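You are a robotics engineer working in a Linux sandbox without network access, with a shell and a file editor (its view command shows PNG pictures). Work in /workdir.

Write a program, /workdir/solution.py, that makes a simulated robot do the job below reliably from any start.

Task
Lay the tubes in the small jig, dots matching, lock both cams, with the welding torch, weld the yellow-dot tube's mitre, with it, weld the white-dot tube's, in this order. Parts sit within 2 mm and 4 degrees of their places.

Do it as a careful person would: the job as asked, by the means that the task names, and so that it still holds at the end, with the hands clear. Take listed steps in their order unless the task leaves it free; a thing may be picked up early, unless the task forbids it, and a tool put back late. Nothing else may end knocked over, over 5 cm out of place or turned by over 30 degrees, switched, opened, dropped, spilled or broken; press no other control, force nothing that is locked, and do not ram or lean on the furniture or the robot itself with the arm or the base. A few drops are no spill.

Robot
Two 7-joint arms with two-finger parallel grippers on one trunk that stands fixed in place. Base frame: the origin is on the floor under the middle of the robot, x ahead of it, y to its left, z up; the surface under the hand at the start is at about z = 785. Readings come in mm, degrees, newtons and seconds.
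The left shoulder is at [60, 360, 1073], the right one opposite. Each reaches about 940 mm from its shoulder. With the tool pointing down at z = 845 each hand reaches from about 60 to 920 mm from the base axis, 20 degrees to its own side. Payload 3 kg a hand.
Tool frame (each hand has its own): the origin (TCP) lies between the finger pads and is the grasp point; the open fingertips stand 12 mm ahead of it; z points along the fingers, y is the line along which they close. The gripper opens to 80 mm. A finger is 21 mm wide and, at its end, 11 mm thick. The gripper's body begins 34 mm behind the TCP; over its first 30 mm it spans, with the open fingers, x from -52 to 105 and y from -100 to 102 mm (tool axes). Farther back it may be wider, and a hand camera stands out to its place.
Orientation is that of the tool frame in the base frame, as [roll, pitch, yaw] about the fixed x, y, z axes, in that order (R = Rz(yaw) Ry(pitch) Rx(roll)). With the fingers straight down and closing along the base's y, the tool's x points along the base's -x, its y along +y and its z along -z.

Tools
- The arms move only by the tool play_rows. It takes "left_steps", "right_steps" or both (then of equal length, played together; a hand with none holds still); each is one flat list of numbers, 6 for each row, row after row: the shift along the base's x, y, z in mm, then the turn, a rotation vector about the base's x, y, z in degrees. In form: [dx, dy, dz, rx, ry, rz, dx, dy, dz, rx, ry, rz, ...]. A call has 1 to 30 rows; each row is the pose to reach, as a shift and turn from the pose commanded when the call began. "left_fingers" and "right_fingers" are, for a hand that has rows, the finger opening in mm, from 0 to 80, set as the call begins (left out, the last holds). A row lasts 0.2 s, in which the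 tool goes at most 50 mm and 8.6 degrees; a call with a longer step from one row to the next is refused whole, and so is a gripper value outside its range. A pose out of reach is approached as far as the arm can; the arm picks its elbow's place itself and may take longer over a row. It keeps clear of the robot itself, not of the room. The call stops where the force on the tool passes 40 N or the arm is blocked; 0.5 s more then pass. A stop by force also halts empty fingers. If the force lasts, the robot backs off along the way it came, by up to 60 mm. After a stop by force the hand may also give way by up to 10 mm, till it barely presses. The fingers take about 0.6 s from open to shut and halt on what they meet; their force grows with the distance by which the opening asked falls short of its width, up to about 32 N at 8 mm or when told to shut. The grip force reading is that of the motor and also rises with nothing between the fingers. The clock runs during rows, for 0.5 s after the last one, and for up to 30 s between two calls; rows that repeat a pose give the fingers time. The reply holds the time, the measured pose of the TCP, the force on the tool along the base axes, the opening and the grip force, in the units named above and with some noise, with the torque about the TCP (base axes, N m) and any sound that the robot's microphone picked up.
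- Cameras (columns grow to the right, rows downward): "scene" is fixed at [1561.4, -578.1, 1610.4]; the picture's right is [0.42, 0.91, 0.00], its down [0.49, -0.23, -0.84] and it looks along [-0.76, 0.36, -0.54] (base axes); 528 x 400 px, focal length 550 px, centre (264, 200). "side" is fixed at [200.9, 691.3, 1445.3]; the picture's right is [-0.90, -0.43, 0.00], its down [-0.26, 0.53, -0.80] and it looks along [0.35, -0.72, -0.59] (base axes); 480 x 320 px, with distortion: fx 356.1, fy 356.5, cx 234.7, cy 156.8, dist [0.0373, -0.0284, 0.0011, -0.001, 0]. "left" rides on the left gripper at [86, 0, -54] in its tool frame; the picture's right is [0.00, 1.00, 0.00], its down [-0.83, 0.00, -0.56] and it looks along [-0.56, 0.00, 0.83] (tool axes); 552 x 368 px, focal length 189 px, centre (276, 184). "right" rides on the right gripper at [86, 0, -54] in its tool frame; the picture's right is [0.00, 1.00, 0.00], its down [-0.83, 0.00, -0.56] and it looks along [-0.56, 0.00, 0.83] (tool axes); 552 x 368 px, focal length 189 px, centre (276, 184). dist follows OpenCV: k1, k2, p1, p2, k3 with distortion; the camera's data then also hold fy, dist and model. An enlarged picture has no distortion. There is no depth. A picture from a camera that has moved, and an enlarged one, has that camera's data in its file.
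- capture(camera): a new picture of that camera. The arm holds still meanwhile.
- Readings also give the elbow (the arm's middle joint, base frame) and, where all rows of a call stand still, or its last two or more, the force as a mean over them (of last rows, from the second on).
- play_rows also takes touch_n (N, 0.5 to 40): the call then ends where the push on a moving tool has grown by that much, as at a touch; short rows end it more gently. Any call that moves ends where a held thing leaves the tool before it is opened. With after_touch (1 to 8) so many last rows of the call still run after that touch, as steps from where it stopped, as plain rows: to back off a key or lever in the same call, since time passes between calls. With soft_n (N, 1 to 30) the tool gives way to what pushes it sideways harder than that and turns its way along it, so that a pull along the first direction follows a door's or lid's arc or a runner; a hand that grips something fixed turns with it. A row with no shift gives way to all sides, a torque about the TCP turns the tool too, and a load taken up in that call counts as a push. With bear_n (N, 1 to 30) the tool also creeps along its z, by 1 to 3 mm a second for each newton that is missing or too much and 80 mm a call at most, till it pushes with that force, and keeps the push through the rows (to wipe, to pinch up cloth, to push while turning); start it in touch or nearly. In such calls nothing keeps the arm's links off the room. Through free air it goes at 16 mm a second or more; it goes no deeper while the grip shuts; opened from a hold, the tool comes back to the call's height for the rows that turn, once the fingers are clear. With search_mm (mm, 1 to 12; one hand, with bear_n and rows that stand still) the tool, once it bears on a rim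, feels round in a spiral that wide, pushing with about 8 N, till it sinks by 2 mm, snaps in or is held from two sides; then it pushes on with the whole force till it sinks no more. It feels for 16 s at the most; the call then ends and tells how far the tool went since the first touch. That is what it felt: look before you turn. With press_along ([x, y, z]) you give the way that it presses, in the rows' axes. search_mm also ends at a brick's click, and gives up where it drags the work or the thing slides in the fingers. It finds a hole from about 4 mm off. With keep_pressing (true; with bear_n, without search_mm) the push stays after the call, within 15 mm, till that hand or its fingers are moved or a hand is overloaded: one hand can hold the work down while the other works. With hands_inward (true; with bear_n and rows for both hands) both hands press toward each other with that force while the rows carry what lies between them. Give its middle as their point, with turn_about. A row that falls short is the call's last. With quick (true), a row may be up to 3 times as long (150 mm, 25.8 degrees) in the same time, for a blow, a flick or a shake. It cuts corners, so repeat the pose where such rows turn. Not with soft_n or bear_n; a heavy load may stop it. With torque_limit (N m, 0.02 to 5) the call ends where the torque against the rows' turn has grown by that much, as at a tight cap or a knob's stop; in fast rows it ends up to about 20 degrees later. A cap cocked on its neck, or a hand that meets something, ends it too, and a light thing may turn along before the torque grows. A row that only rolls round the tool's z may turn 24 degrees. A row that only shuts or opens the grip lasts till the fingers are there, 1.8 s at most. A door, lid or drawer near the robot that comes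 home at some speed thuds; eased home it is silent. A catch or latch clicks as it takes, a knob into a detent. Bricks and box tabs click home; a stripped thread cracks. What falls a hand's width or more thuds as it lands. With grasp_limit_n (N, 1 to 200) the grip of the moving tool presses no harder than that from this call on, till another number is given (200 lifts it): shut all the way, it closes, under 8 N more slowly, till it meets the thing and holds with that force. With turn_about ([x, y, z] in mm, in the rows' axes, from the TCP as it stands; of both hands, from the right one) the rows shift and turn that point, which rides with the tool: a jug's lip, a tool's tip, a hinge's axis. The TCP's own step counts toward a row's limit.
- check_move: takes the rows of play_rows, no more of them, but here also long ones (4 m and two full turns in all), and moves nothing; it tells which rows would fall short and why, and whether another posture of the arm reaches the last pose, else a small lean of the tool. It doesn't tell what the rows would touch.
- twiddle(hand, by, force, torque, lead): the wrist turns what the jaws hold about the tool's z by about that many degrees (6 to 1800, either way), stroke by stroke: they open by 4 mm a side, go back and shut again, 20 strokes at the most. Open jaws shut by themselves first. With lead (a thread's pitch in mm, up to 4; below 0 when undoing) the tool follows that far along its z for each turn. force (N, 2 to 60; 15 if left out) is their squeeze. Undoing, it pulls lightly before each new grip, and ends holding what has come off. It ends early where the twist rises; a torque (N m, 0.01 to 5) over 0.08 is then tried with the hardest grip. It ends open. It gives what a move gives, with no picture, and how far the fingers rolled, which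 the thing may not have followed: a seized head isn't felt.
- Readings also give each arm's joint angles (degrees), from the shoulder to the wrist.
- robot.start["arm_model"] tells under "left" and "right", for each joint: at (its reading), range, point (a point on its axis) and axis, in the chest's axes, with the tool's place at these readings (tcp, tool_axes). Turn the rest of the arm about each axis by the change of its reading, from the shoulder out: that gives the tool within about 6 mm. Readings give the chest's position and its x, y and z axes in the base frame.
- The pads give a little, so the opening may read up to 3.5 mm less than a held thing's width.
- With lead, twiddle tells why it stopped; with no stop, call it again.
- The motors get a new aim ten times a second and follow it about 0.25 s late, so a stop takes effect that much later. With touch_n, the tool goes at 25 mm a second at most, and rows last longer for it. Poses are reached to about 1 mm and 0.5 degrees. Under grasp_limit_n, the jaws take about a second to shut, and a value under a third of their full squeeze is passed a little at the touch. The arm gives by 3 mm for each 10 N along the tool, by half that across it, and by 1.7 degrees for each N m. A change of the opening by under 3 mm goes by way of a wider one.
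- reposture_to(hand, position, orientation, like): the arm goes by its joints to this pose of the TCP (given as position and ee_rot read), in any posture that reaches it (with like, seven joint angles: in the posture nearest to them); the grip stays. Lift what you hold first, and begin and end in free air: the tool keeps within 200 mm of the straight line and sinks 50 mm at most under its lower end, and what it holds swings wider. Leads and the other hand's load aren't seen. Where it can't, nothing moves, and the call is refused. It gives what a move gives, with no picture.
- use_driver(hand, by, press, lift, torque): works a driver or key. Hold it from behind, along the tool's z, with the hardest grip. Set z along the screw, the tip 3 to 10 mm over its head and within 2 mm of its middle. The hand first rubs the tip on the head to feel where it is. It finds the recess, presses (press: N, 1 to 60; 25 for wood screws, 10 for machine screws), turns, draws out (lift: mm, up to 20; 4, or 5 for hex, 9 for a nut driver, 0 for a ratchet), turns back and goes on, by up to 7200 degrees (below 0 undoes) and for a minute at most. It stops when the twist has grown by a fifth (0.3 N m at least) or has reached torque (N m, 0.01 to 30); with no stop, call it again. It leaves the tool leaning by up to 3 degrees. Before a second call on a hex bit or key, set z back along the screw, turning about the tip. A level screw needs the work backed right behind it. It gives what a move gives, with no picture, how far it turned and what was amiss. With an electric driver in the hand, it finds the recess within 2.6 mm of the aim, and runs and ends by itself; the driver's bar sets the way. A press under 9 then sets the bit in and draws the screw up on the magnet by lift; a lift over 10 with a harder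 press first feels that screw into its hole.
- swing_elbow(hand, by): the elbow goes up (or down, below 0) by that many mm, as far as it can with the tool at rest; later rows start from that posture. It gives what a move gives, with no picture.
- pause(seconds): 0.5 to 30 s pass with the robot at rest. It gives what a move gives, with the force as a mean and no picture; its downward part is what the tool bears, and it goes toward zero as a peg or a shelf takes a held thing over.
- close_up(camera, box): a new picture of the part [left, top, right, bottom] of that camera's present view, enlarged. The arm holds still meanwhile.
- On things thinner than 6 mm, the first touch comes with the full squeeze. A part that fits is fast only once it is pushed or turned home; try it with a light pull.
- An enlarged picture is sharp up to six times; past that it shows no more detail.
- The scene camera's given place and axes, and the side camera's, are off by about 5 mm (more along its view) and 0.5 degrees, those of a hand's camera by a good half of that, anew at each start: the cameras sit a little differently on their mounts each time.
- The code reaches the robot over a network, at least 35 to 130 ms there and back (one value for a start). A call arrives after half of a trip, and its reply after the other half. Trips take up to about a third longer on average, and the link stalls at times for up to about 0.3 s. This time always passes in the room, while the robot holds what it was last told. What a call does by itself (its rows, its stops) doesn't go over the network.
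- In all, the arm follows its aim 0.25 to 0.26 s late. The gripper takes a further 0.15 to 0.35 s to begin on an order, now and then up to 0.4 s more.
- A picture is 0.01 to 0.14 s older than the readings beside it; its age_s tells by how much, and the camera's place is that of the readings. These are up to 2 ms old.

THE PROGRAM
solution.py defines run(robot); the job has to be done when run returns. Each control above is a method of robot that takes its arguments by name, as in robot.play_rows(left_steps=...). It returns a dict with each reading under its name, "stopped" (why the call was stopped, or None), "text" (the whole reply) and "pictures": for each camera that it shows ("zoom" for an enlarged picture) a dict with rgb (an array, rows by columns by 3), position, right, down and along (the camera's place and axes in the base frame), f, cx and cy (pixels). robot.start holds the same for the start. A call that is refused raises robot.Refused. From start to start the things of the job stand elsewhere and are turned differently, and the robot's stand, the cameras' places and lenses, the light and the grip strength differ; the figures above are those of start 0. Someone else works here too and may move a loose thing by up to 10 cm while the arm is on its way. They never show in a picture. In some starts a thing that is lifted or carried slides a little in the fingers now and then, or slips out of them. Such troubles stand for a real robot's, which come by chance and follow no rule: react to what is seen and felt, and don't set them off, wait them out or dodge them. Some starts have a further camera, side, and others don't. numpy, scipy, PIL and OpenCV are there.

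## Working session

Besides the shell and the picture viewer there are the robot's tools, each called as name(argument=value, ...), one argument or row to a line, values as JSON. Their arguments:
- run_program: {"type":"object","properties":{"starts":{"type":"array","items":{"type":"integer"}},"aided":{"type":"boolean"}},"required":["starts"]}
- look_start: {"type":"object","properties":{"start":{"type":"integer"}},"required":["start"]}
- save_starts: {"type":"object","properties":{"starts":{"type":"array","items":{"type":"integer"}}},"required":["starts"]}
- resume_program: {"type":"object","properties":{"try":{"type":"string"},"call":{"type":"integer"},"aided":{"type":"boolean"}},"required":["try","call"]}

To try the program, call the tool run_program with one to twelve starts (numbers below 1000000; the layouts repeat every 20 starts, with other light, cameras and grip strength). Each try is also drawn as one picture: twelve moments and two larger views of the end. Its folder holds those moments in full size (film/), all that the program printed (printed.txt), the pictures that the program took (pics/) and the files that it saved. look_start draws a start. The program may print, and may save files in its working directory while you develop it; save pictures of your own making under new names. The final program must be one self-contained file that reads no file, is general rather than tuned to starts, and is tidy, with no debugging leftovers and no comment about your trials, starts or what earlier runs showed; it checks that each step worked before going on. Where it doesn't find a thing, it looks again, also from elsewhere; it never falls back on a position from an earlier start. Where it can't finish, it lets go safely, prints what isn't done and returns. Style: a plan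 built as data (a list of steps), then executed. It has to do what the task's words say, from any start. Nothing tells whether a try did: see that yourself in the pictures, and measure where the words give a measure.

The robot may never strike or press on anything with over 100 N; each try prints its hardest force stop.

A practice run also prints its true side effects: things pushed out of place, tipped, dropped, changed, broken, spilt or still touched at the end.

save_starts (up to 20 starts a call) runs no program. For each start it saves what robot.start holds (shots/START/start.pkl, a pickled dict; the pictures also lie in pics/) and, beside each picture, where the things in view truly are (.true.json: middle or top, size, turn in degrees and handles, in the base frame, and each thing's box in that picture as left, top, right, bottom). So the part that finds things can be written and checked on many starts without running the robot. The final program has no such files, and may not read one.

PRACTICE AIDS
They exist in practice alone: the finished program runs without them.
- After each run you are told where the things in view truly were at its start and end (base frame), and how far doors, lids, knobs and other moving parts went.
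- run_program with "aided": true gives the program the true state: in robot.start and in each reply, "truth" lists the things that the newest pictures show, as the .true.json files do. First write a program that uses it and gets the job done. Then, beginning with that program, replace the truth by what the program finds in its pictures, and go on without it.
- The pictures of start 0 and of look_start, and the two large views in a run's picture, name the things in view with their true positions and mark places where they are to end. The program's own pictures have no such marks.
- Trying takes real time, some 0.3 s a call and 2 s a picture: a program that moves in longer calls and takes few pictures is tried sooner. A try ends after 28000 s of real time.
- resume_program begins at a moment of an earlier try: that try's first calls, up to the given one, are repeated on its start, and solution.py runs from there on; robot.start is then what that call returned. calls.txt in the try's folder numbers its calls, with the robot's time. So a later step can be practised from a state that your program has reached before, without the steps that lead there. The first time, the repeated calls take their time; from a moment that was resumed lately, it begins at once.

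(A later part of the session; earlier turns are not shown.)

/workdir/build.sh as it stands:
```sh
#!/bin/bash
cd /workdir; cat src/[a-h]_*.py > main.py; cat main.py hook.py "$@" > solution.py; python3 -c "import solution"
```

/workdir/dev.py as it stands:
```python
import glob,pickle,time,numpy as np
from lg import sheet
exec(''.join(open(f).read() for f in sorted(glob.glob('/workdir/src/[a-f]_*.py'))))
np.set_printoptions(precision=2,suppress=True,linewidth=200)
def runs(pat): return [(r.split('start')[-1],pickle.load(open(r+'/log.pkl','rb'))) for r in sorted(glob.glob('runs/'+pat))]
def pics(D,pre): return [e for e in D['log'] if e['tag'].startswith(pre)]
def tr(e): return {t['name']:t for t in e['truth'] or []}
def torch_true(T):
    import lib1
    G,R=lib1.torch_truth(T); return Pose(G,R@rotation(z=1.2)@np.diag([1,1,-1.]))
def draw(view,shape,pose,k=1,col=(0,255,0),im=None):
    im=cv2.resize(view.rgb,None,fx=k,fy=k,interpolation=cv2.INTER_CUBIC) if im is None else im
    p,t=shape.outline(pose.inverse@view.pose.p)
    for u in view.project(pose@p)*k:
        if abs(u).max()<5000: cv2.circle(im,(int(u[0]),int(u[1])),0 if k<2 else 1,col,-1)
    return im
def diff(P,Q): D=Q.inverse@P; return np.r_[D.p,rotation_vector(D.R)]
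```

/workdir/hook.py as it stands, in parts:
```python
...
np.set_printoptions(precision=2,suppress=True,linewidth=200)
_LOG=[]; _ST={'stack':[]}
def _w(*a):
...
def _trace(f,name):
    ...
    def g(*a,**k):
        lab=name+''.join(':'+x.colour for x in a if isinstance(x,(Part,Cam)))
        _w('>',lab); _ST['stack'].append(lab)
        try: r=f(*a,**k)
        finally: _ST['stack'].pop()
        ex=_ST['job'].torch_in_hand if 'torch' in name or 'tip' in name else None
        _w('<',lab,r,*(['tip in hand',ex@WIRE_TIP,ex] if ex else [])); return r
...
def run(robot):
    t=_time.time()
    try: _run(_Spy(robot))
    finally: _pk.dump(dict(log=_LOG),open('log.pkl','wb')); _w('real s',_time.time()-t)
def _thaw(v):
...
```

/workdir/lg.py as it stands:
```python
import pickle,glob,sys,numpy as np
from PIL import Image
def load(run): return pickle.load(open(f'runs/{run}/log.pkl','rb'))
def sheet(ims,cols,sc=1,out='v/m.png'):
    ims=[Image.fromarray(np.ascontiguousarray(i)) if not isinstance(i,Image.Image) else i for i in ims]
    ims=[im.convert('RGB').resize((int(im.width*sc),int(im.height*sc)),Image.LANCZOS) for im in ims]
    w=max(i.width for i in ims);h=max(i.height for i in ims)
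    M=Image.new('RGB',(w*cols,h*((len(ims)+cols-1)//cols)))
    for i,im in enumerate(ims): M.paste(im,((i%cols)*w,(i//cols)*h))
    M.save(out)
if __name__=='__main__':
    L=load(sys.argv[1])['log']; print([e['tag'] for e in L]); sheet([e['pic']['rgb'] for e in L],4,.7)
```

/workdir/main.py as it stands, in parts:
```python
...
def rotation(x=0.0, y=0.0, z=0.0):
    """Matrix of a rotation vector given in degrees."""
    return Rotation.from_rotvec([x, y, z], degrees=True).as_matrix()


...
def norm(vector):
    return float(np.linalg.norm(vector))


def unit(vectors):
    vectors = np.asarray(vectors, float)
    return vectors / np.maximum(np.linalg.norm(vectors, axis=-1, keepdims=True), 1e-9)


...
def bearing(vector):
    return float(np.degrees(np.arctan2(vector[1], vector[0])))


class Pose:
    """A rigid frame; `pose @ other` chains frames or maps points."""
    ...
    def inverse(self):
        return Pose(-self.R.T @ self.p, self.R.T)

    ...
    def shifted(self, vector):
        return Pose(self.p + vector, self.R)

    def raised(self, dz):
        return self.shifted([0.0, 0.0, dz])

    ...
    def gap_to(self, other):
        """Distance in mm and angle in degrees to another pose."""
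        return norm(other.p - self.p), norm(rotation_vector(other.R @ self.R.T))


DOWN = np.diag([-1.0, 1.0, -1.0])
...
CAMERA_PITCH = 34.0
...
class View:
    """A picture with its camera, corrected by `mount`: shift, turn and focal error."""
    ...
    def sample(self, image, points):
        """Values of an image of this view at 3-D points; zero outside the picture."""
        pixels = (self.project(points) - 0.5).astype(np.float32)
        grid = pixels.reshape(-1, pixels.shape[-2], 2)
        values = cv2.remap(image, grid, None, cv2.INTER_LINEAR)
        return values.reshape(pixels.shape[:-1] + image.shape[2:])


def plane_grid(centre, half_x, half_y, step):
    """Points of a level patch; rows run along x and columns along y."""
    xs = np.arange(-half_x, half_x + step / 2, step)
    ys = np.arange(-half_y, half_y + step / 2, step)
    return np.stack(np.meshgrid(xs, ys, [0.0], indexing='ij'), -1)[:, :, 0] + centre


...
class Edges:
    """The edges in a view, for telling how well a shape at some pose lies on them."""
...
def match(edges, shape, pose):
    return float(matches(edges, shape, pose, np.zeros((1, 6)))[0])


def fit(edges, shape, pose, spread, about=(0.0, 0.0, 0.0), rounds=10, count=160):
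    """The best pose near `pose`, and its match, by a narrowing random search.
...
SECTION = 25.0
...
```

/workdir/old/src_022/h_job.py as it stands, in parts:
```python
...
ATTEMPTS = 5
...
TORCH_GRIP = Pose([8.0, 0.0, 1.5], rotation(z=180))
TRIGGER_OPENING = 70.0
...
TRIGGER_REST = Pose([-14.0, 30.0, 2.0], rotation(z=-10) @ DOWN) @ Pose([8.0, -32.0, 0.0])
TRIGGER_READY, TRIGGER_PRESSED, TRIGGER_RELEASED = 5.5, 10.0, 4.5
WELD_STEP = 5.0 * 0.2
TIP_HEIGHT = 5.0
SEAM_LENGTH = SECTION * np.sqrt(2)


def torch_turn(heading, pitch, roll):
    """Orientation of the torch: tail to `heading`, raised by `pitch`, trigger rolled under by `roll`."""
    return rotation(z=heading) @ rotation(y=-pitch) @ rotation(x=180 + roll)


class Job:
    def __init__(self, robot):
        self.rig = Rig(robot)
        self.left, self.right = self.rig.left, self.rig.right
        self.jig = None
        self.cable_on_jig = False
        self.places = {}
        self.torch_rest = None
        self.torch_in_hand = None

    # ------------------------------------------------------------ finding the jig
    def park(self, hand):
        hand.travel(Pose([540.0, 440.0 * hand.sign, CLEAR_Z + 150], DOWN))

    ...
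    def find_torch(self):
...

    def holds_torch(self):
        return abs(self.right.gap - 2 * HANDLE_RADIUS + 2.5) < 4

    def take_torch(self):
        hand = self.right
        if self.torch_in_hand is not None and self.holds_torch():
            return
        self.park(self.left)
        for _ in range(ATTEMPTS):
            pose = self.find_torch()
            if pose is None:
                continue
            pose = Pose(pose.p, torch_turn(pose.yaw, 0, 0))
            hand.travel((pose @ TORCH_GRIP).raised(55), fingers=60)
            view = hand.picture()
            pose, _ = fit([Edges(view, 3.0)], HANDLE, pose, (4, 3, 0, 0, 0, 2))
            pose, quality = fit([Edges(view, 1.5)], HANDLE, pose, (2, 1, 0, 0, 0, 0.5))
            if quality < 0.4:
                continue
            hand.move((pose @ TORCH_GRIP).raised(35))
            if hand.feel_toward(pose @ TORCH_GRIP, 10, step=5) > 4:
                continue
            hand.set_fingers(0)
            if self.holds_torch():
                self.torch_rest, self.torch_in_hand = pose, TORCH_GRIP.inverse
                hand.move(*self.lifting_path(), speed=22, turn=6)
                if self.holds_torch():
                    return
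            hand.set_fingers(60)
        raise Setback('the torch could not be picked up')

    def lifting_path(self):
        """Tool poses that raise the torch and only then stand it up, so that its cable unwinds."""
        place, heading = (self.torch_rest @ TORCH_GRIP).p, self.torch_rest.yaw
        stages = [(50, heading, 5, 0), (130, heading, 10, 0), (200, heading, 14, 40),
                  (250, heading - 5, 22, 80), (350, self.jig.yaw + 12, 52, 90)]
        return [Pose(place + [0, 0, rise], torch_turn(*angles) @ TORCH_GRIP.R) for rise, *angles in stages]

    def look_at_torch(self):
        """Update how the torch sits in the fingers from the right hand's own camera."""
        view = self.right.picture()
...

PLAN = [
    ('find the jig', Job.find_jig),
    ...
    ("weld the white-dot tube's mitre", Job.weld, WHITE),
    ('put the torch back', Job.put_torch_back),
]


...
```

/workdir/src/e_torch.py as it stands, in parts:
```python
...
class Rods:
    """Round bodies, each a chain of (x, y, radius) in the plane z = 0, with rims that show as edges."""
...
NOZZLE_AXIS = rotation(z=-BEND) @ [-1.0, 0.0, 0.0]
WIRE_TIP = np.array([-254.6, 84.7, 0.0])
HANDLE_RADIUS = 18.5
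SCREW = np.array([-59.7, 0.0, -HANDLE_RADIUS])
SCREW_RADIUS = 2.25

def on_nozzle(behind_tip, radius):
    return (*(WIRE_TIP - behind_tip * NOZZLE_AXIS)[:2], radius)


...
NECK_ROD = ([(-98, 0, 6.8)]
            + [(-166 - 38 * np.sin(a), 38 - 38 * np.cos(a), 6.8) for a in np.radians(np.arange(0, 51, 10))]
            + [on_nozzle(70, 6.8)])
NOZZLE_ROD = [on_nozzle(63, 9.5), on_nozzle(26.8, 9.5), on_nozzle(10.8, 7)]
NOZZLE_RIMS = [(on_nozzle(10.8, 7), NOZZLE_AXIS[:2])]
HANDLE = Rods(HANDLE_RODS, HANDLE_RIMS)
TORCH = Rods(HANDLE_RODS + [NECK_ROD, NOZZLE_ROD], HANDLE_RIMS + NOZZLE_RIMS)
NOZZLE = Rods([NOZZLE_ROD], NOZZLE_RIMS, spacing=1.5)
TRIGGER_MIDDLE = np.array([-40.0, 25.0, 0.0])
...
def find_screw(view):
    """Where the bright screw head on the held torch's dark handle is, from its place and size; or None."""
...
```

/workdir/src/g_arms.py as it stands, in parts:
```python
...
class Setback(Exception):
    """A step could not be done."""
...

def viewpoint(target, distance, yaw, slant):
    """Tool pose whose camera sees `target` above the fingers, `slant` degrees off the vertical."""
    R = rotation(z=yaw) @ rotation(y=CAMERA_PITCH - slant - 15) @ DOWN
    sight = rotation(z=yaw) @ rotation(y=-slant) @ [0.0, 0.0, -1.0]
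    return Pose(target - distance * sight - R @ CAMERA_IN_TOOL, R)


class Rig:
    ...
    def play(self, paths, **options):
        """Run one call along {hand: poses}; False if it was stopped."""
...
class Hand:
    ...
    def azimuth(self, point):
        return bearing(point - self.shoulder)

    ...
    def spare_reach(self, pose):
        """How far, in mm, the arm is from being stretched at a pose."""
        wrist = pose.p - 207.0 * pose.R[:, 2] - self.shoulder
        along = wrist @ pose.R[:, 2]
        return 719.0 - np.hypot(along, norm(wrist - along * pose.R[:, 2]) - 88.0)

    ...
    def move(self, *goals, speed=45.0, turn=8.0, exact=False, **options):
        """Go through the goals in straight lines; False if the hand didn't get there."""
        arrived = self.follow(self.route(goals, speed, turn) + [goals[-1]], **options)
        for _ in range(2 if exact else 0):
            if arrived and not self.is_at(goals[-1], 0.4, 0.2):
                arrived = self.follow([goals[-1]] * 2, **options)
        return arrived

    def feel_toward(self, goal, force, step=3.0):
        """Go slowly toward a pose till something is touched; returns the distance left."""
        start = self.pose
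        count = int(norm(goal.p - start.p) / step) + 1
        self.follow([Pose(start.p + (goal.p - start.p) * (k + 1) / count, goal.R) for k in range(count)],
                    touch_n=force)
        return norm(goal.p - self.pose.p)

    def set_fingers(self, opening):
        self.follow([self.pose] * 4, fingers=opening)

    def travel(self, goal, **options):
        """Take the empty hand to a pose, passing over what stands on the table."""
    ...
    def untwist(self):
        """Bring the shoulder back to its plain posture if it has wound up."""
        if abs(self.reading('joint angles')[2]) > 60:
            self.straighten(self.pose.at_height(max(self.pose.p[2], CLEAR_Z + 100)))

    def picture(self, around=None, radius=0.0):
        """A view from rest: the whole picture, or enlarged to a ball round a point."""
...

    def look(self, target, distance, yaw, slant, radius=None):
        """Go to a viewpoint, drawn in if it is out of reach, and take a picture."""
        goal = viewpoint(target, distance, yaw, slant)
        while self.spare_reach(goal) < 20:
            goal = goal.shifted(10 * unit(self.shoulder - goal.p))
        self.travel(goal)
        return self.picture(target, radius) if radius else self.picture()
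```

```bash
cd /workdir && python3 - <<'E'
s=open('src/e_torch.py').read()
s=s.replace("SCREW_RADIUS = 2.25","SCREW_RADIUS = 2.3")
s=s.replace("NOZZLE_RIMS = [(on_nozzle(10.8, 7), NOZZLE_AXIS[:2])]","NOZZLE_RIMS = [(on_nozzle(10.8, 7), NOZZLE_AXIS[:2]), (on_nozzle(64.3, 9.5), 1e-3 * NOZZLE_AXIS[:2])]")
s=s.replace("NOZZLE = Rods([NOZZLE_ROD], NOZZLE_RIMS, spacing=1.5)","SWAN_NECK = Rods([NECK_ROD[1:], NOZZLE_ROD], NOZZLE_RIMS)\nNOZZLE = Rods([NOZZLE_ROD], NOZZLE_RIMS, spacing=1.5)")
open('src/e_torch.py','w').write(s)

s=open('src/g_arms.py').read()
s=s.replace('''def viewpoint(target, distance, yaw, slant):
    """Tool pose whose camera sees `target` above the fingers, `slant` degrees off the vertical."""
    R = rotation(z=yaw) @ rotation(y=CAMERA_PITCH - slant - 15) @ DOWN''','''def viewpoint(target, distance, yaw, slant, above):
    """Tool pose whose camera sees `target` `slant` degrees off the vertical and `above` its own axis."""
    R = rotation(z=yaw) @ rotation(y=CAMERA_PITCH - slant - above) @ DOWN''')
s=s.replace("def look(self, target, distance, yaw, slant, radius=None):","def look(self, target, distance, yaw, slant, radius=None, above=15.0):")
s=s.replace("goal = viewpoint(target, distance, yaw, slant)","goal = viewpoint(target, distance, yaw, slant, above)")
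open('src/g_arms.py','w').write(s)

s=open('src/h_job.py').read()
s=s.replace('''WELD_STEP = 5.0 * 0.2
TIP_HEIGHT = 5.0
SEAM_LENGTH = SECTION * np.sqrt(2)
''','''WELD_STEP = 5.0 * 0.2
TIP_HEIGHT = 1.5
SEAM_LENGTH = SECTION * np.sqrt(2)
SEAM_MARGIN = 1.8
# A call is too short for a whole seam, and the arc must not burn between calls.
STRETCHES = [(SEAM_MARGIN, SEAM_LENGTH / 2), (SEAM_LENGTH / 2, SEAM_LENGTH - SEAM_MARGIN)]
''')
s=s.replace('''        self.torch_rest = None
        self.torch_in_hand = None
''','''        self.torch_home = None
        self.torch_in_hand = None
        self.screw_in_hand = None
        self.trigger_depth = TRIGGER_PRESSED
''')
a=s.index("    def holds_torch(self):"); b=s.index("PLAN = [")
s=s[:a]+'''    def holds_torch(self):
        return self.torch_in_hand is not None and abs(self.right.gap - 2 * HANDLE_RADIUS + 2.5) < 4

    def pick_torch(self):
        hand = self.right
        self.torch_in_hand = self.screw_in_hand = None
        self.park(self.left)
        pose = self.find_torch()
        if pose is None:
            return
        pose = Pose(pose.p, torch_turn(pose.yaw, 0, 0))
        hand.travel((pose @ TORCH_GRIP).raised(55), fingers=60)
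        view = hand.picture()
        pose, _ = fit([Edges(view, 3.0)], HANDLE, pose, (4, 3, 0, 0, 0, 2))
        pose, quality = fit([Edges(view, 1.5)], HANDLE, pose, (2, 1, 0, 0, 0, 0.5))
        if quality < 0.4:
            return
        hand.move((pose @ TORCH_GRIP).raised(35))
        if hand.feel_toward(pose @ TORCH_GRIP, 10, step=5) < 4:
            hand.set_fingers(0)
            self.torch_in_hand = TORCH_GRIP.inverse
        if self.holds_torch():
            self.torch_home = self.torch_home or pose
            hand.move(*self.lifting_path(pose), speed=22, turn=6)
        if not self.holds_torch():
            hand.set_fingers(60)

    def lifting_path(self, rest):
        """Tool poses that raise the torch and only then stand it up, so that its cable unwinds."""
        place, heading = (rest @ TORCH_GRIP).p, rest.yaw
        stages = [(50, heading, 5, 0), (130, heading, 10, 0), (200, heading, 14, 40),
                  (250, heading - 5, 22, 80), (350, self.jig.yaw + 12, 52, 90)]
        return [Pose(place + [0, 0, rise], torch_turn(*angles) @ TORCH_GRIP.R) for rise, *angles in stages]

    def torch_is_steady(self):
        """Follow the torch in the fingers by the screw on its handle; False if it has really slid."""
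        view, tool = self.right.picture(), self.right.pose.inverse
        before, seen = self.screw_in_hand, find_screw(view)
        self.screw_in_hand = seen = None if seen is None else tool @ seen
        if seen is None:
            return False
        if before is not None:
            eye = tool @ view.pose.p
            ray = unit(seen - eye)
            swung = eye - ray * (ray @ eye + np.sqrt(max((ray @ eye) ** 2 - eye @ eye + before @ before, 0)))
            if norm(swung - before) < 1.2 and norm(swung - seen) < 1.5:
                creep = Rotation.from_rotvec(np.cross(unit(before), unit(swung))).as_matrix()
                self.torch_in_hand, self.screw_in_hand = Pose(R=creep) @ self.torch_in_hand, swung
                return True
        along, _, aside = TORCH_GRIP.inverse @ SCREW
        slide = np.sqrt(seen[0] ** 2 + seen[2] ** 2 - aside ** 2) - along
        twist = bearing([along + slide, aside]) - bearing(seen[[0, 2]])
        self.torch_in_hand = Pose(R=rotation(y=twist)) @ TORCH_GRIP.inverse.shifted([slide, 0, 0])
        return False

    def take_torch(self):
        """Have the torch upright in the right hand; it is gripped anew if it fell or sits badly."""
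        for _ in range(ATTEMPTS):
            if not self.holds_torch():
                self.pick_torch()
            if self.holds_torch():
                self.torch_is_steady()
                if self.screw_in_hand is not None and all(np.less(self.torch_in_hand.gap_to(TORCH_GRIP.inverse), (15, 17))):
                    return
                self.put_torch_back()
        raise Setback('the torch could not be held properly')

    @property
    def tip(self):
        return self.right.pose @ self.torch_in_hand @ WIRE_TIP

    def torch_at(self, tip, turn):
        """Tool pose that puts the wire's tip at a point."""
        return Pose(tip, turn) @ Pose(-WIRE_TIP) @ self.torch_in_hand.inverse

    def hold_torch_aside(self):
        turn = torch_turn(self.jig.yaw + 12, 52, 90)
        self.right.move(self.torch_at(self.jig @ [-60, -200, 90], turn), speed=25, turn=5)

    def put_torch_back(self):
        hand, down = self.right, self.torch_home @ TORCH_GRIP
        self.park(self.left)
        hand.move(*self.lifting_path(self.torch_home)[:0:-1], down.raised(90), speed=22, turn=6)
        hand.feel_toward(down.raised(-2), 15, step=5)
        hand.set_fingers(60)
        self.torch_in_hand = None
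        hand.move(hand.pose.raised(100), speed=25)

    def withdraw(self):
        self.park(self.left)
        self.park(self.right)

    # ------------------------------------------------------------ welding

    def seam_point(self, part, along, height=TIP_HEIGHT):
        """A point over the top of a tube's mitre, `along` mm from the frame's outer corner."""
        inward = along / np.sqrt(2)
        return self.jig @ [np.sign(part.seat.p[0]) * (80 - inward), inward - 12.5, SECTION + height]

    def welding_turn(self, part):
        """The most upright stance of the torch with which both hands reach the whole seam."""
        def spare(turn):
            torches = [Pose(self.seam_point(part, along), turn) @ Pose(-WIRE_TIP) for along in (-5, SEAM_LENGTH)]
            return min(min(self.right.spare_reach(torch @ self.torch_in_hand.inverse),
                           self.left.spare_reach(torch @ TRIGGER_REST)) for torch in torches)

        turns = [torch_turn(self.jig.yaw + heading, pitch, 90) for pitch in range(52, 70, 4) for heading in (12, 8, 16)]
        return next((turn for turn in turns if spare(turn) > 20), max(turns, key=spare))

    def aim_torch(self, part):
        """Hold the torch over a seam, measure where its tip is and lower it; False if that failed."""
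        for _ in range(3):
            station = self.torch_at(self.seam_point(part, SEAM_LENGTH / 2, 40), self.welding_turn(part))
            if not self.right.move(station, speed=25, turn=5) or not self.holds_torch():
                return False
            if self.torch_is_steady():
                break
        if self.screw_in_hand is None or not self.measure_tip():
            return False
        turn = (self.right.pose @ self.torch_in_hand).R
        return self.right.move(self.torch_at(self.seam_point(part, 0), turn), speed=10, touch_n=5)

    def measure_tip(self):
        """Refine how the torch sits in the right hand from two side views by the left camera."""
        middle, views = self.right.pose @ self.torch_in_hand @ (WIRE_TIP - 45 * NOZZLE_AXIS), []
        self.left.untwist()
        for yaw in (10, -48):
            if views and not self.torch_is_steady():
                return False
            views.append(self.left.look(middle, 260, self.left.azimuth(middle) + yaw, 65, radius=75, above=25))
        torch = self.right.pose @ self.torch_in_hand
        for blur, shape, scale in [(6.0, SWAN_NECK, 1.0), (3.0, SWAN_NECK, 0.4), (1.5, NOZZLE, 0.15)]:
            torch, quality = fit([Edges(view, blur) for view in views], shape, torch,
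                                 scale * np.array([2.5, 0, 0, 2, 1.5, 0.8]), TORCH_GRIP.p)
        print('tip quality', quality)
        if quality > 0.5:
            self.torch_in_hand = self.right.pose.inverse @ torch
        return quality > 0.5

    def trigger_pose(self, push):
        """Left tool pose with the trigger pushed; the right fingers centre the handle exactly."""
        held = self.torch_in_hand
        twist = np.degrees(np.arctan2(held.R[2, 0], -held.R[0, 0]))
        torch = Pose(held.p * [1, 0, 1], rotation(y=twist) @ rotation(z=180))
        return self.right.pose @ torch @ TRIGGER_REST @ Pose([0, -push, 0])

    def reach_trigger(self):
        """Lay a left finger on the trigger and take up its free travel."""
        hand, rest = self.left, self.trigger_pose(0)
        return (hand.move(rest @ Pose([0, 0, -130]), rest @ Pose([0, 0, -50]), speed=35, fingers=TRIGGER_OPENING)
                and hand.feel_toward(rest, 5, step=5) < 3
                and hand.move(self.trigger_pose(TRIGGER_READY), speed=3))

    def guide_torch(self, shifts, pushes):
        """Shift both hands together, row by row, with the trigger pushed as listed."""
        return self.rig.play({self.right: [self.right.pose.shifted(shift) for shift in shifts],
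                              self.left: [self.trigger_pose(push).shifted(shift) for push, shift in zip(pushes, shifts)]})

    def line_up(self, part, along):
        """Bring the tip to a spot of the seam, arriving in the direction of travel as the joints stick a little."""
        spot = self.seam_point(part, along)
        run_up = spot - self.seam_point(part, along - 5)
        for tolerance in (0.8, 0.9, 1.0, 1.2, 1.5):
            if not self.torch_is_steady():
                return False
            miss = spot - self.tip
            if norm(miss * [1, 1, 0.4]) < tolerance:
                return True
            self.guide_torch([miss - run_up * share for share in (0.5, 1, 0.8, 0.6, 0.4, 0.2, 0)], [TRIGGER_READY] * 7)
        return False

    def weld_run(self, part, start, end):
        """One pull of the trigger along a stretch of a seam; True if the switch clicked."""
        if not self.line_up(part, start):
            return False
        spots = np.linspace(start, end, round((end - start) / WELD_STEP) + 1)
        spots = np.r_[[start] * int(start < 3), spots, [end] * (1 + int(end > SEAM_LENGTH - 3))]
        self.guide_torch([self.seam_point(part, spot) - self.seam_point(part, start) for spot in spots],
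                         [self.trigger_depth] * (len(spots) - 1) + [TRIGGER_RELEASED])
        clicked = 'click' in self.rig.readings['text']
        if not clicked:
            self.trigger_depth += 0.8
        return clicked and norm(self.tip - self.seam_point(part, end)) < 5

    def leave_seam(self):
        """Take the finger off the trigger and the two hands apart."""
        self.left.move(*(self.left.pose @ Pose([0, TRIGGER_RELEASED, back]) for back in (0, -150)), speed=25)
        self.right.move(self.right.pose.raised(30), self.right.pose.shifted([0, -90, 50]), speed=20)

    def flaws(self, part):
        middle = self.seam_point(part, SEAM_LENGTH / 2, 0)
        self.left.look(middle, 220, -90, 42, radius=30)
        self.left.move(self.left.pose.shifted([0, 150, 50]))
        return []

    def weld(self, part):
        stretches = list(STRETCHES)
        for _ in range(ATTEMPTS):
            self.take_torch()
            if self.aim_torch(part) and self.reach_trigger():
                while stretches and self.weld_run(part, *stretches[0]):
                    stretches.pop(0)
            self.leave_seam()
            stretches = stretches or self.flaws(part)
            if not stretches:
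                return
        raise Setback(f"the {part.name}'s mitre could not be welded")


'''+s[b:]
s=s.replace("    ('put the torch back', Job.put_torch_back),\n","    ('put the torch back', Job.put_torch_back),\n    ('take the hands clear', Job.withdraw),\n")
open('src/h_job.py','w').write(s)

s=open('hook.py').read()
s=s.replace("            s.n+=1\n","            s.n+=1\n            _STATES.append((s.n-1,_freeze(_ST['job'])))\n")
s=s.replace("_LOG=[];","_STATES=[]; _LOG=[];")
s=s.replace("dict(log=_LOG)","dict(log=_LOG,states=_STATES)")
s=s.replace("_SKIP={","_SKIP={'welding_turn','guide_torch','tip',")
s+='''def _fr(v):
    if isinstance(v,Pose): return (v.p,v.R)
    if isinstance(v,dict): return {getattr(k,'colour',k):_fr(x) for k,x in v.items()}
    return v
def _freeze(job):
    st={k:_fr(v) for k,v in vars(job).items() if k not in('rig','left','right')}
    st['mounts']={h:getattr(job,h).mount for h in('left','right')}; return st
'''
s=s.replace("ex=_ST['job'].torch_in_hand if 'torch' in name or 'tip' in name else None","ex=_ST['job'].torch_in_hand if 'steady' in name or 'tip' in name else None")
open('hook.py','w').write(s)
E
./build.sh
```

```text
(no output)
```

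run_program(
  starts=[3,4,7,12],
  aided=true,
)

```text
start 3: the program ran to its end; ended at 631 s after 339 calls; force stops 0; side effects: none; picture: runs/024_start3/film.png
truly, at the start (base frame, mm): mitred bar middle [680.0, 133.0, 797.0], turned -114.0 degrees; yellow-dot tube middle [576.0, 53.0, 797.0], turned -177.0 degrees; white-dot tube middle [631.0, 307.0, 797.0], turned -77.0 degrees; welding torch middle [641.0, -416.0, 801.0], turned -4.0 degrees; torch trigger middle [652.0, -396.0, 802.0], turned to -0.0 degrees (shut 0.0, open 8.0); yellow cam lever middle [610.0, -40.0, 811.0], turned to 90.0 degrees (shut 0.0, open 90.0); white cam lever middle [720.0, -40.0, 811.0], turned to 90.0 degrees (shut 0.0, open 90.0); angle bracket middle [837.0, -150.0, 804.0], turned -90.0 degrees; fillet base plate middle [820.0, -150.0, 787.0], turned -90.0 degrees; channel offcut middle [860.0, -21.0, 810.0], turned -90.0 degrees; gas nozzle middle [519.0, -531.0, 800.0], turned -4.0 degrees; near frame rail middle [996.0, -108.0, 869.0], turned -90.0 degrees; near clamp arm middle [1019.0, -381.0, 900.0], turned to 1.3 degrees (shut 0.0, open 85.0)
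truly, at the end (base frame, mm): mitred bar middle [665.0, -187.0, 807.0], turned -90.0 degrees; yellow-dot tube middle [598.0, -130.0, 807.0], turned -90.0 degrees; white-dot tube middle [732.0, -130.0, 807.0], turned -90.0 degrees; welding torch middle [642.0, -416.0, 802.0], turned -2.0 degrees; gas nozzle middle [523.0, -535.0, 802.0], turned -2.0 degrees; torch trigger middle [652.0, -397.0, 802.0], turned to -0.0 degrees (shut 0.0, open 8.0); butt joint plate middle [814.0, 290.0, 787.0], turned -90.0 degrees; box section offcut middle [880.0, 492.0, 812.0], turned 0.0 degrees; butt joint plate middle [866.0, 290.0, 787.0], turned -90.0 degrees
truly, parts that move: torch trigger turns from 0 (shut) to 8 (open) degrees: -0 at the start, -0 to 3.8 on the way, -0 at the end; yellow cam lever turns from 0 (shut) to 90 (open) degrees: 90 at the start, 0.5 to 90 on the way, 0.5 at the end; white cam lever turns from 0 (shut) to 90 (open) degrees: 90 at the start, 3.2 to 90 on the way, 3.2 at the end; near clamp arm turns from 0 (shut) to 85 (open) degrees: 1.3 at the start, 1.3 to 1.3 on the way, 1.3 at the end; near clamp handle turns from 0 (shut) to 60 (open) degrees: -0 at the start, -0 to -0 on the way, -0 at the end; first ram pusher slides from 0 (shut) to 25 (open) mm: 21.7 at the start, 21.7 to 21.7 on the way, 21.7 at the end
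tip quality 0.6456734404072632
tip quality 0.7518814957329343
tip quality 0.5975397091392096
tip quality 0.6264099201087099
The job is done.

start 4: the program ran to its end; ended at 301 s after 119 calls; force stops 0; side effects: none; picture: runs/024_start4/film.png
truly, at the start (base frame, mm): mitred bar middle [610.0, 421.0, 797.0], turned -41.0 degrees; yellow-dot tube middle [625.0, 266.0, 797.0], turned 2.0 degrees; white-dot tube middle [672.0, 313.0, 797.0], turned -2.0 degrees; welding torch middle [644.0, -360.0, 801.0], turned -6.0 degrees; yellow cam lever middle [610.0, 60.0, 811.0], turned to 90.0 degrees (shut 0.0, open 90.0); butt joint plate middle [814.0, 390.0, 787.0], turned -90.0 degrees; white cam lever middle [720.0, 60.0, 811.0], turned to 90.0 degrees (shut 0.0, open 90.0)
truly, at the end (base frame, mm): mitred bar middle [610.0, 421.0, 797.0], turned -41.0 degrees; yellow-dot tube middle [625.0, 266.0, 797.0], turned 2.0 degrees; white-dot tube middle [672.0, 313.0, 797.0], turned -2.0 degrees; welding torch middle [644.0, -359.0, 801.0], turned -2.0 degrees; torch cable middle [696.0, -274.0, 815.0]; torch trigger middle [655.0, -339.0, 801.0], turned to -0.0 degrees (shut 0.0, open 8.0); gas nozzle middle [525.0, -476.0, 799.0], turned -2.0 degrees; fillet base plate middle [820.0, -50.0, 787.0], turned -90.0 degrees; angle bracket middle [837.0, -50.0, 804.0], turned -90.0 degrees; near clamp arm middle [1019.0, -281.0, 900.0], turned to 1.3 degrees (shut 0.0, open 85.0); first ram pusher middle [1002.0, -466.0, 877.0], slid to 21.7 (shut 0.0, open 25.0); white cam lever middle [720.0, 60.0, 811.0], turned to 90.0 degrees (shut 0.0, open 90.0); yellow cam lever middle [610.0, 60.0, 811.0], turned to 90.0 degrees (shut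 0.0, open 90.0); near clamp handle middle [1051.0, -281.0, 950.0], turned to -0.0 degrees (shut 0.0, open 60.0); butt joint plate middle [814.0, 390.0, 787.0], turned -90.0 degrees; tube offcut middle [888.0, -620.0, 800.0], turned -35.0 degrees
truly, parts that move: yellow cam lever turns from 0 (shut) to 90 (open) degrees: 90 at the start, 89.9 to 90 on the way, 90 at the end; white cam lever turns from 0 (shut) to 90 (open) degrees: 90 at the start, 90 to 90 on the way, 90 at the end; torch trigger turns from 0 (shut) to 8 (open) degrees: -0 at the start, -0 to -0 on the way, -0 at the end; near clamp arm turns from 0 (shut) to 85 (open) degrees: 1.3 at the start, 1.3 to 1.3 on the way, 1.3 at the end; near clamp handle turns from 0 (shut) to 60 (open) degrees: -0 at the start, -0 to -0 on the way, -0 at the end; first ram pusher slides from 0 (shut) to 25 (open) mm: 21.7 at the start, 21.7 to 21.7 on the way, 21.7 at the end
Stopped: the torch could not be held properly. Not done: clear the way to the jig; measure the jig; lay the red-dot bar; lay the yellow-dot tube; lay the white-dot tube; lock the yellow cam; lock the white cam; check the parts; take the torch; weld the yellow-dot tube's mitre; weld the white-dot tube's mitre; put the torch back; take the hands clear.

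start 7: the program ran to its end; ended at 487 s after 253 calls; force stops 0; side effects: none; picture: runs/024_start7/film.png
truly, at the start (base frame, mm): mitred bar middle [545.0, 144.0, 797.0], turned -84.0 degrees; yellow-dot tube middle [637.0, 219.0, 797.0], turned 172.0 degrees; white-dot tube middle [525.0, 377.0, 797.0], turned 81.0 degrees; welding torch middle [531.0, -414.0, 802.0], turned 1.0 degrees; yellow cam lever middle [510.0, 10.0, 811.0], turned to 90.0 degrees (shut 0.0, open 90.0); white cam lever middle [620.0, 10.0, 811.0], turned to 90.0 degrees (shut 0.0, open 90.0); angle bracket middle [737.0, -100.0, 804.0], turned -90.0 degrees; torch trigger middle [540.0, -394.0, 802.0], turned to -0.0 degrees (shut 0.0, open 8.0); fillet base plate middle [720.0, -100.0, 787.0], turned -90.0 degrees; butt joint plate middle [714.0, 340.0, 787.0], turned -90.0 degrees; channel offcut middle [760.0, 29.0, 810.0], turned -90.0 degrees; butt joint plate middle [766.0, 340.0, 787.0], turned -90.0 degrees; channel offcut middle [760.0, 106.0, 810.0], turned -92.0 degrees
truly, at the end (base frame, mm): mitred bar middle [565.0, -138.0, 807.0], turned -90.0 degrees; yellow-dot tube middle [498.0, -80.0, 807.0], turned -90.0 degrees; white-dot tube middle [632.0, -80.0, 807.0], turned -90.0 degrees; welding torch middle [536.0, -412.0, 802.0], turned 4.0 degrees; torch trigger middle [544.0, -391.0, 802.0], turned to -0.0 degrees (shut 0.0, open 8.0); gas nozzle middle [432.0, -544.0, 802.0], turned 4.0 degrees; butt joint plate middle [714.0, 340.0, 787.0], turned -90.0 degrees; box section offcut middle [780.0, 542.0, 812.0], turned 0.0 degrees; butt joint plate middle [766.0, 340.0, 787.0], turned -90.0 degrees; torch cable middle [878.0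, -369.0, 858.0]; first ram pusher middle [902.0, -516.0, 877.0], slid to 21.7 (shut 0.0, open 25.0); tube offcut middle [788.0, -670.0, 800.0], turned -35.0 degrees; near clamp arm middle [919.0, -331.0, 900.0], turned to 1.3 degrees (shut 0.0, open 85.0); square tube middle [914.0, 511.0, 865.0], turned 0.0 degrees; square tube middle [917.0, 533.0, 865.0], turned 0.0 degrees; near clamp handle middle [951.0, -331.0, 950.0], turned to -0.0 degrees (shut 0.0, open 60.0)
truly, parts that move: yellow cam lever turns from 0 (shut) to 90 (open) degrees: 90 at the start, 0 to 90 on the way, 0 at the end; white cam lever turns from 0 (shut) to 90 (open) degrees: 90 at the start, 1.7 to 90 on the way, 1.7 at the end; torch trigger turns from 0 (shut) to 8 (open) degrees: -0 at the start, -0 to 3.6 on the way, -0 at the end; near clamp arm turns from 0 (shut) to 85 (open) degrees: 1.3 at the start, 1.3 to 1.3 on the way, 1.3 at the end; first ram pusher slides from 0 (shut) to 25 (open) mm: 21.7 at the start, 21.7 to 21.7 on the way, 21.7 at the end; near clamp handle turns from 0 (shut) to 60 (open) degrees: -0 at the start, -0 to -0 on the way, -0 at the end
tip quality 0.7377210740778264
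tip quality 0.6621927938138539
The job is done.

start 12: the program ran to its end; ended at 433 s after 233 calls; force stops 0; side effects: none; picture: runs/024_start12/film.png
truly, at the start (base frame, mm): mitred bar middle [525.0, 149.0, 797.0], turned -105.0 degrees; yellow-dot tube middle [481.0, 287.0, 797.0], turned 97.0 degrees; white-dot tube middle [598.0, 303.0, 797.0], turned 53.0 degrees; welding torch middle [492.0, -375.0, 801.0], turned -3.0 degrees; angle bracket middle [687.0, -100.0, 804.0], turned -90.0 degrees; butt joint plate middle [664.0, 340.0, 787.0], turned -90.0 degrees; fillet base plate middle [670.0, -100.0, 787.0], turned -90.0 degrees; near frame rail middle [845.0, -58.0, 869.0], turned -90.0 degrees; butt joint plate middle [716.0, 340.0, 787.0], turned -90.0 degrees; white cam lever middle [570.0, 10.0, 811.0], turned to 90.0 degrees (shut 0.0, open 90.0); channel offcut middle [710.0, 29.0, 810.0], turned -90.0 degrees; channel offcut middle [710.0, 106.0, 810.0], turned -92.0 degrees; yellow cam lever middle [460.0, 10.0, 811.0], turned to 90.0 degrees (shut 0.0, open 90.0); near clamp handle middle [901.0, -331.0, 950.0], turned to -0.0 degrees (shut 0.0, open 60.0); near clamp arm middle [869.0, -331.0, 900.0], turned to 1.3 degrees (shut 0.0, open 85.0); box section offcut middle [730.0, 542.0, 812.0], turned 0.0 degrees
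truly, at the end (base frame, mm): mitred bar middle [515.0, -138.0, 807.0], turned -90.0 degrees; yellow-dot tube middle [448.0, -80.0, 807.0], turned -90.0 degrees; white-dot tube middle [582.0, -80.0, 807.0], turned -90.0 degrees; welding torch middle [493.0, -374.0, 802.0], turned 0.0 degrees; torch trigger middle [502.0, -354.0, 802.0], turned to -0.0 degrees (shut 0.0, open 8.0); gas nozzle middle [380.0, -498.0, 801.0], turned 0.0 degrees; butt joint plate middle [664.0, 340.0, 787.0], turned -90.0 degrees; box section offcut middle [730.0, 542.0, 812.0], turned 0.0 degrees; butt joint plate middle [716.0, 340.0, 787.0], turned -90.0 degrees; torch cable middle [811.0, -394.0, 849.0]; first ram pusher middle [852.0, -516.0, 877.0], slid to 21.7 (shut 0.0, open 25.0); near clamp arm middle [869.0, -331.0, 900.0], turned to 1.3 degrees (shut 0.0, open 85.0); square tube middle [864.0, 511.0, 865.0], turned 0.0 degrees; square tube middle [867.0, 533.0, 865.0], turned 0.0 degrees; near clamp handle middle [901.0, -331.0, 950.0], turned to -0.0 degrees (shut 0.0, open 60.0); tube offcut middle [738.0, -670.0, 800.0], turned -35.0 degrees
truly, parts that move: white cam lever turns from 0 (shut) to 90 (open) degrees: 90 at the start, 2.4 to 90 on the way, 2.4 at the end; yellow cam lever turns from 0 (shut) to 90 (open) degrees: 90 at the start, 1.3 to 90 on the way, 1.3 at the end; near clamp handle turns from 0 (shut) to 60 (open) degrees: -0 at the start, -0 to -0 on the way, -0 at the end; near clamp arm turns from 0 (shut) to 85 (open) degrees: 1.3 at the start, 1.3 to 1.3 on the way, 1.3 at the end; torch trigger turns from 0 (shut) to 8 (open) degrees: -0 at the start, -0 to 3.6 on the way, -0 at the end; first ram pusher slides from 0 (shut) to 25 (open) mm: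 21.7 at the start, 21.7 to 21.7 on the way, 21.7 at the end
tip quality 0.734127048175767
tip quality 0.6704460262759396
The job is done.
```

```bash
cd /workdir && cat > rep.py <<'E'
import sys,re
from dev import *
pat=sys.argv[1]; ims=[]
for r in sorted(glob.glob('runs/'+pat)):
    if not glob.glob(r+'/log.pkl'): continue
    print('==',r)
    lines=open(r+'/log.txt').read().split('\n'); stack=[]; last=''
    for l in lines:
        t=l.strip()
        if t.startswith('>'): stack.append(t[2:])
        if t.startswith('#'): last=t.split()[0]
        if '!!' in t:
            m=t.split('!!')[1].strip()
            if not (m=='heard: click' or 'as much as was asked' in m) or '-a' in sys.argv: print('  ',last,stack[-1],':',m[:150])
        if 'REFUSED' in t: print('  ',last,t[:200])
        if t.startswith('<'):
            stack.pop()
            if (' False' in t and 'holds' not in t and 'steady' not in t) or re.match(r'< (pick_part|find_part|find_torch)\S* None',t): print('  ',last,t[:60])
        if t.startswith('real'): print('  ',t)
    D=pickle.load(open(r+'/log.pkl','rb'))
    for e in D['log']:
        if 'flaws' in e['tag']:
            v=View(e['pic'],e['mount']); J=Pose(*e['jig']); sx=-1 if 'yellow' in e['tag'] else 1
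            g=J@Pose([67.5*sx,0,26],rotation(z=90 if sx<0 else 180)@rotation(z=45))@plane_grid([0,0,0],13,27,.15)
            im=v.sample(v.rgb,g).copy(); cv2.putText(im,r.split('start')[1]+e['tag'][5],(2,16),0,.6,(0,255,0),2); ims.append(im)
if ims: sheet(ims,4,1)
E
python3 rep.py '024*'
```

```text
== runs/024_start12
   #154 measure_tip : left hand out of reach, approached as far as the arm can: row 9 (row 9: joint 5, 6 at its end (1 is at the shoulder); short by 5.0 mm and 2.0 degrees)
   #184 flaws:yellow : left hand out of reach, approached as far as the arm can: row 10 (row 10: joint 1, 5, 6, 7 at its end (1 is at the shoulder); short by 8.0 mm and 4.0 
   #187 flaws:yellow : left hand out of reach, approached as far as the arm can: row 3 (row 3: joint 5, 6 at its end (1 is at the shoulder); short by 29.0 mm and 1.0 degrees
   real s 762.51
== runs/024_start3
   #39 < pick_part:red None
   #178 measure_tip : left hand out of reach, approached as far as the arm can: row 6 (row 6: joint 3, 6 at its end (1 is at the shoulder); short by 7.0 mm and 3.0 degrees)
   #182 reach_trigger : left hand out of reach, approached as far as the arm can: row 2 (row 2: joint 3, 6 at its end (1 is at the shoulder); short by 10.0 mm and 3.0 degrees
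   #182 < reach_trigger False
   #183 leave_seam : left hand out of reach, approached as far as the arm can: row 5 (row 5: joint 3, 6 at its end (1 is at the shoulder); short by 19.0 mm and 0.0 degrees
   #187 put_torch_back : left hand out of reach, approached as far as the arm can: row 9 (row 9: joint 6, 7 at its end (1 is at the shoulder); short by 9.0 mm and 2.0 degrees)
   #193 pick_torch : left hand out of reach, approached as far as the arm can: row 2 (row 2: joint 6, 7 at its end (1 is at the shoulder); short by 10.0 mm and 2.0 degrees
   #294 < line_up:white False
   #294 < weld_run:white False
   real s 1265.73
== runs/024_start4
   real s 645.36
== runs/024_start7
   #41 < pick_part:red None
   real s 844.56
```

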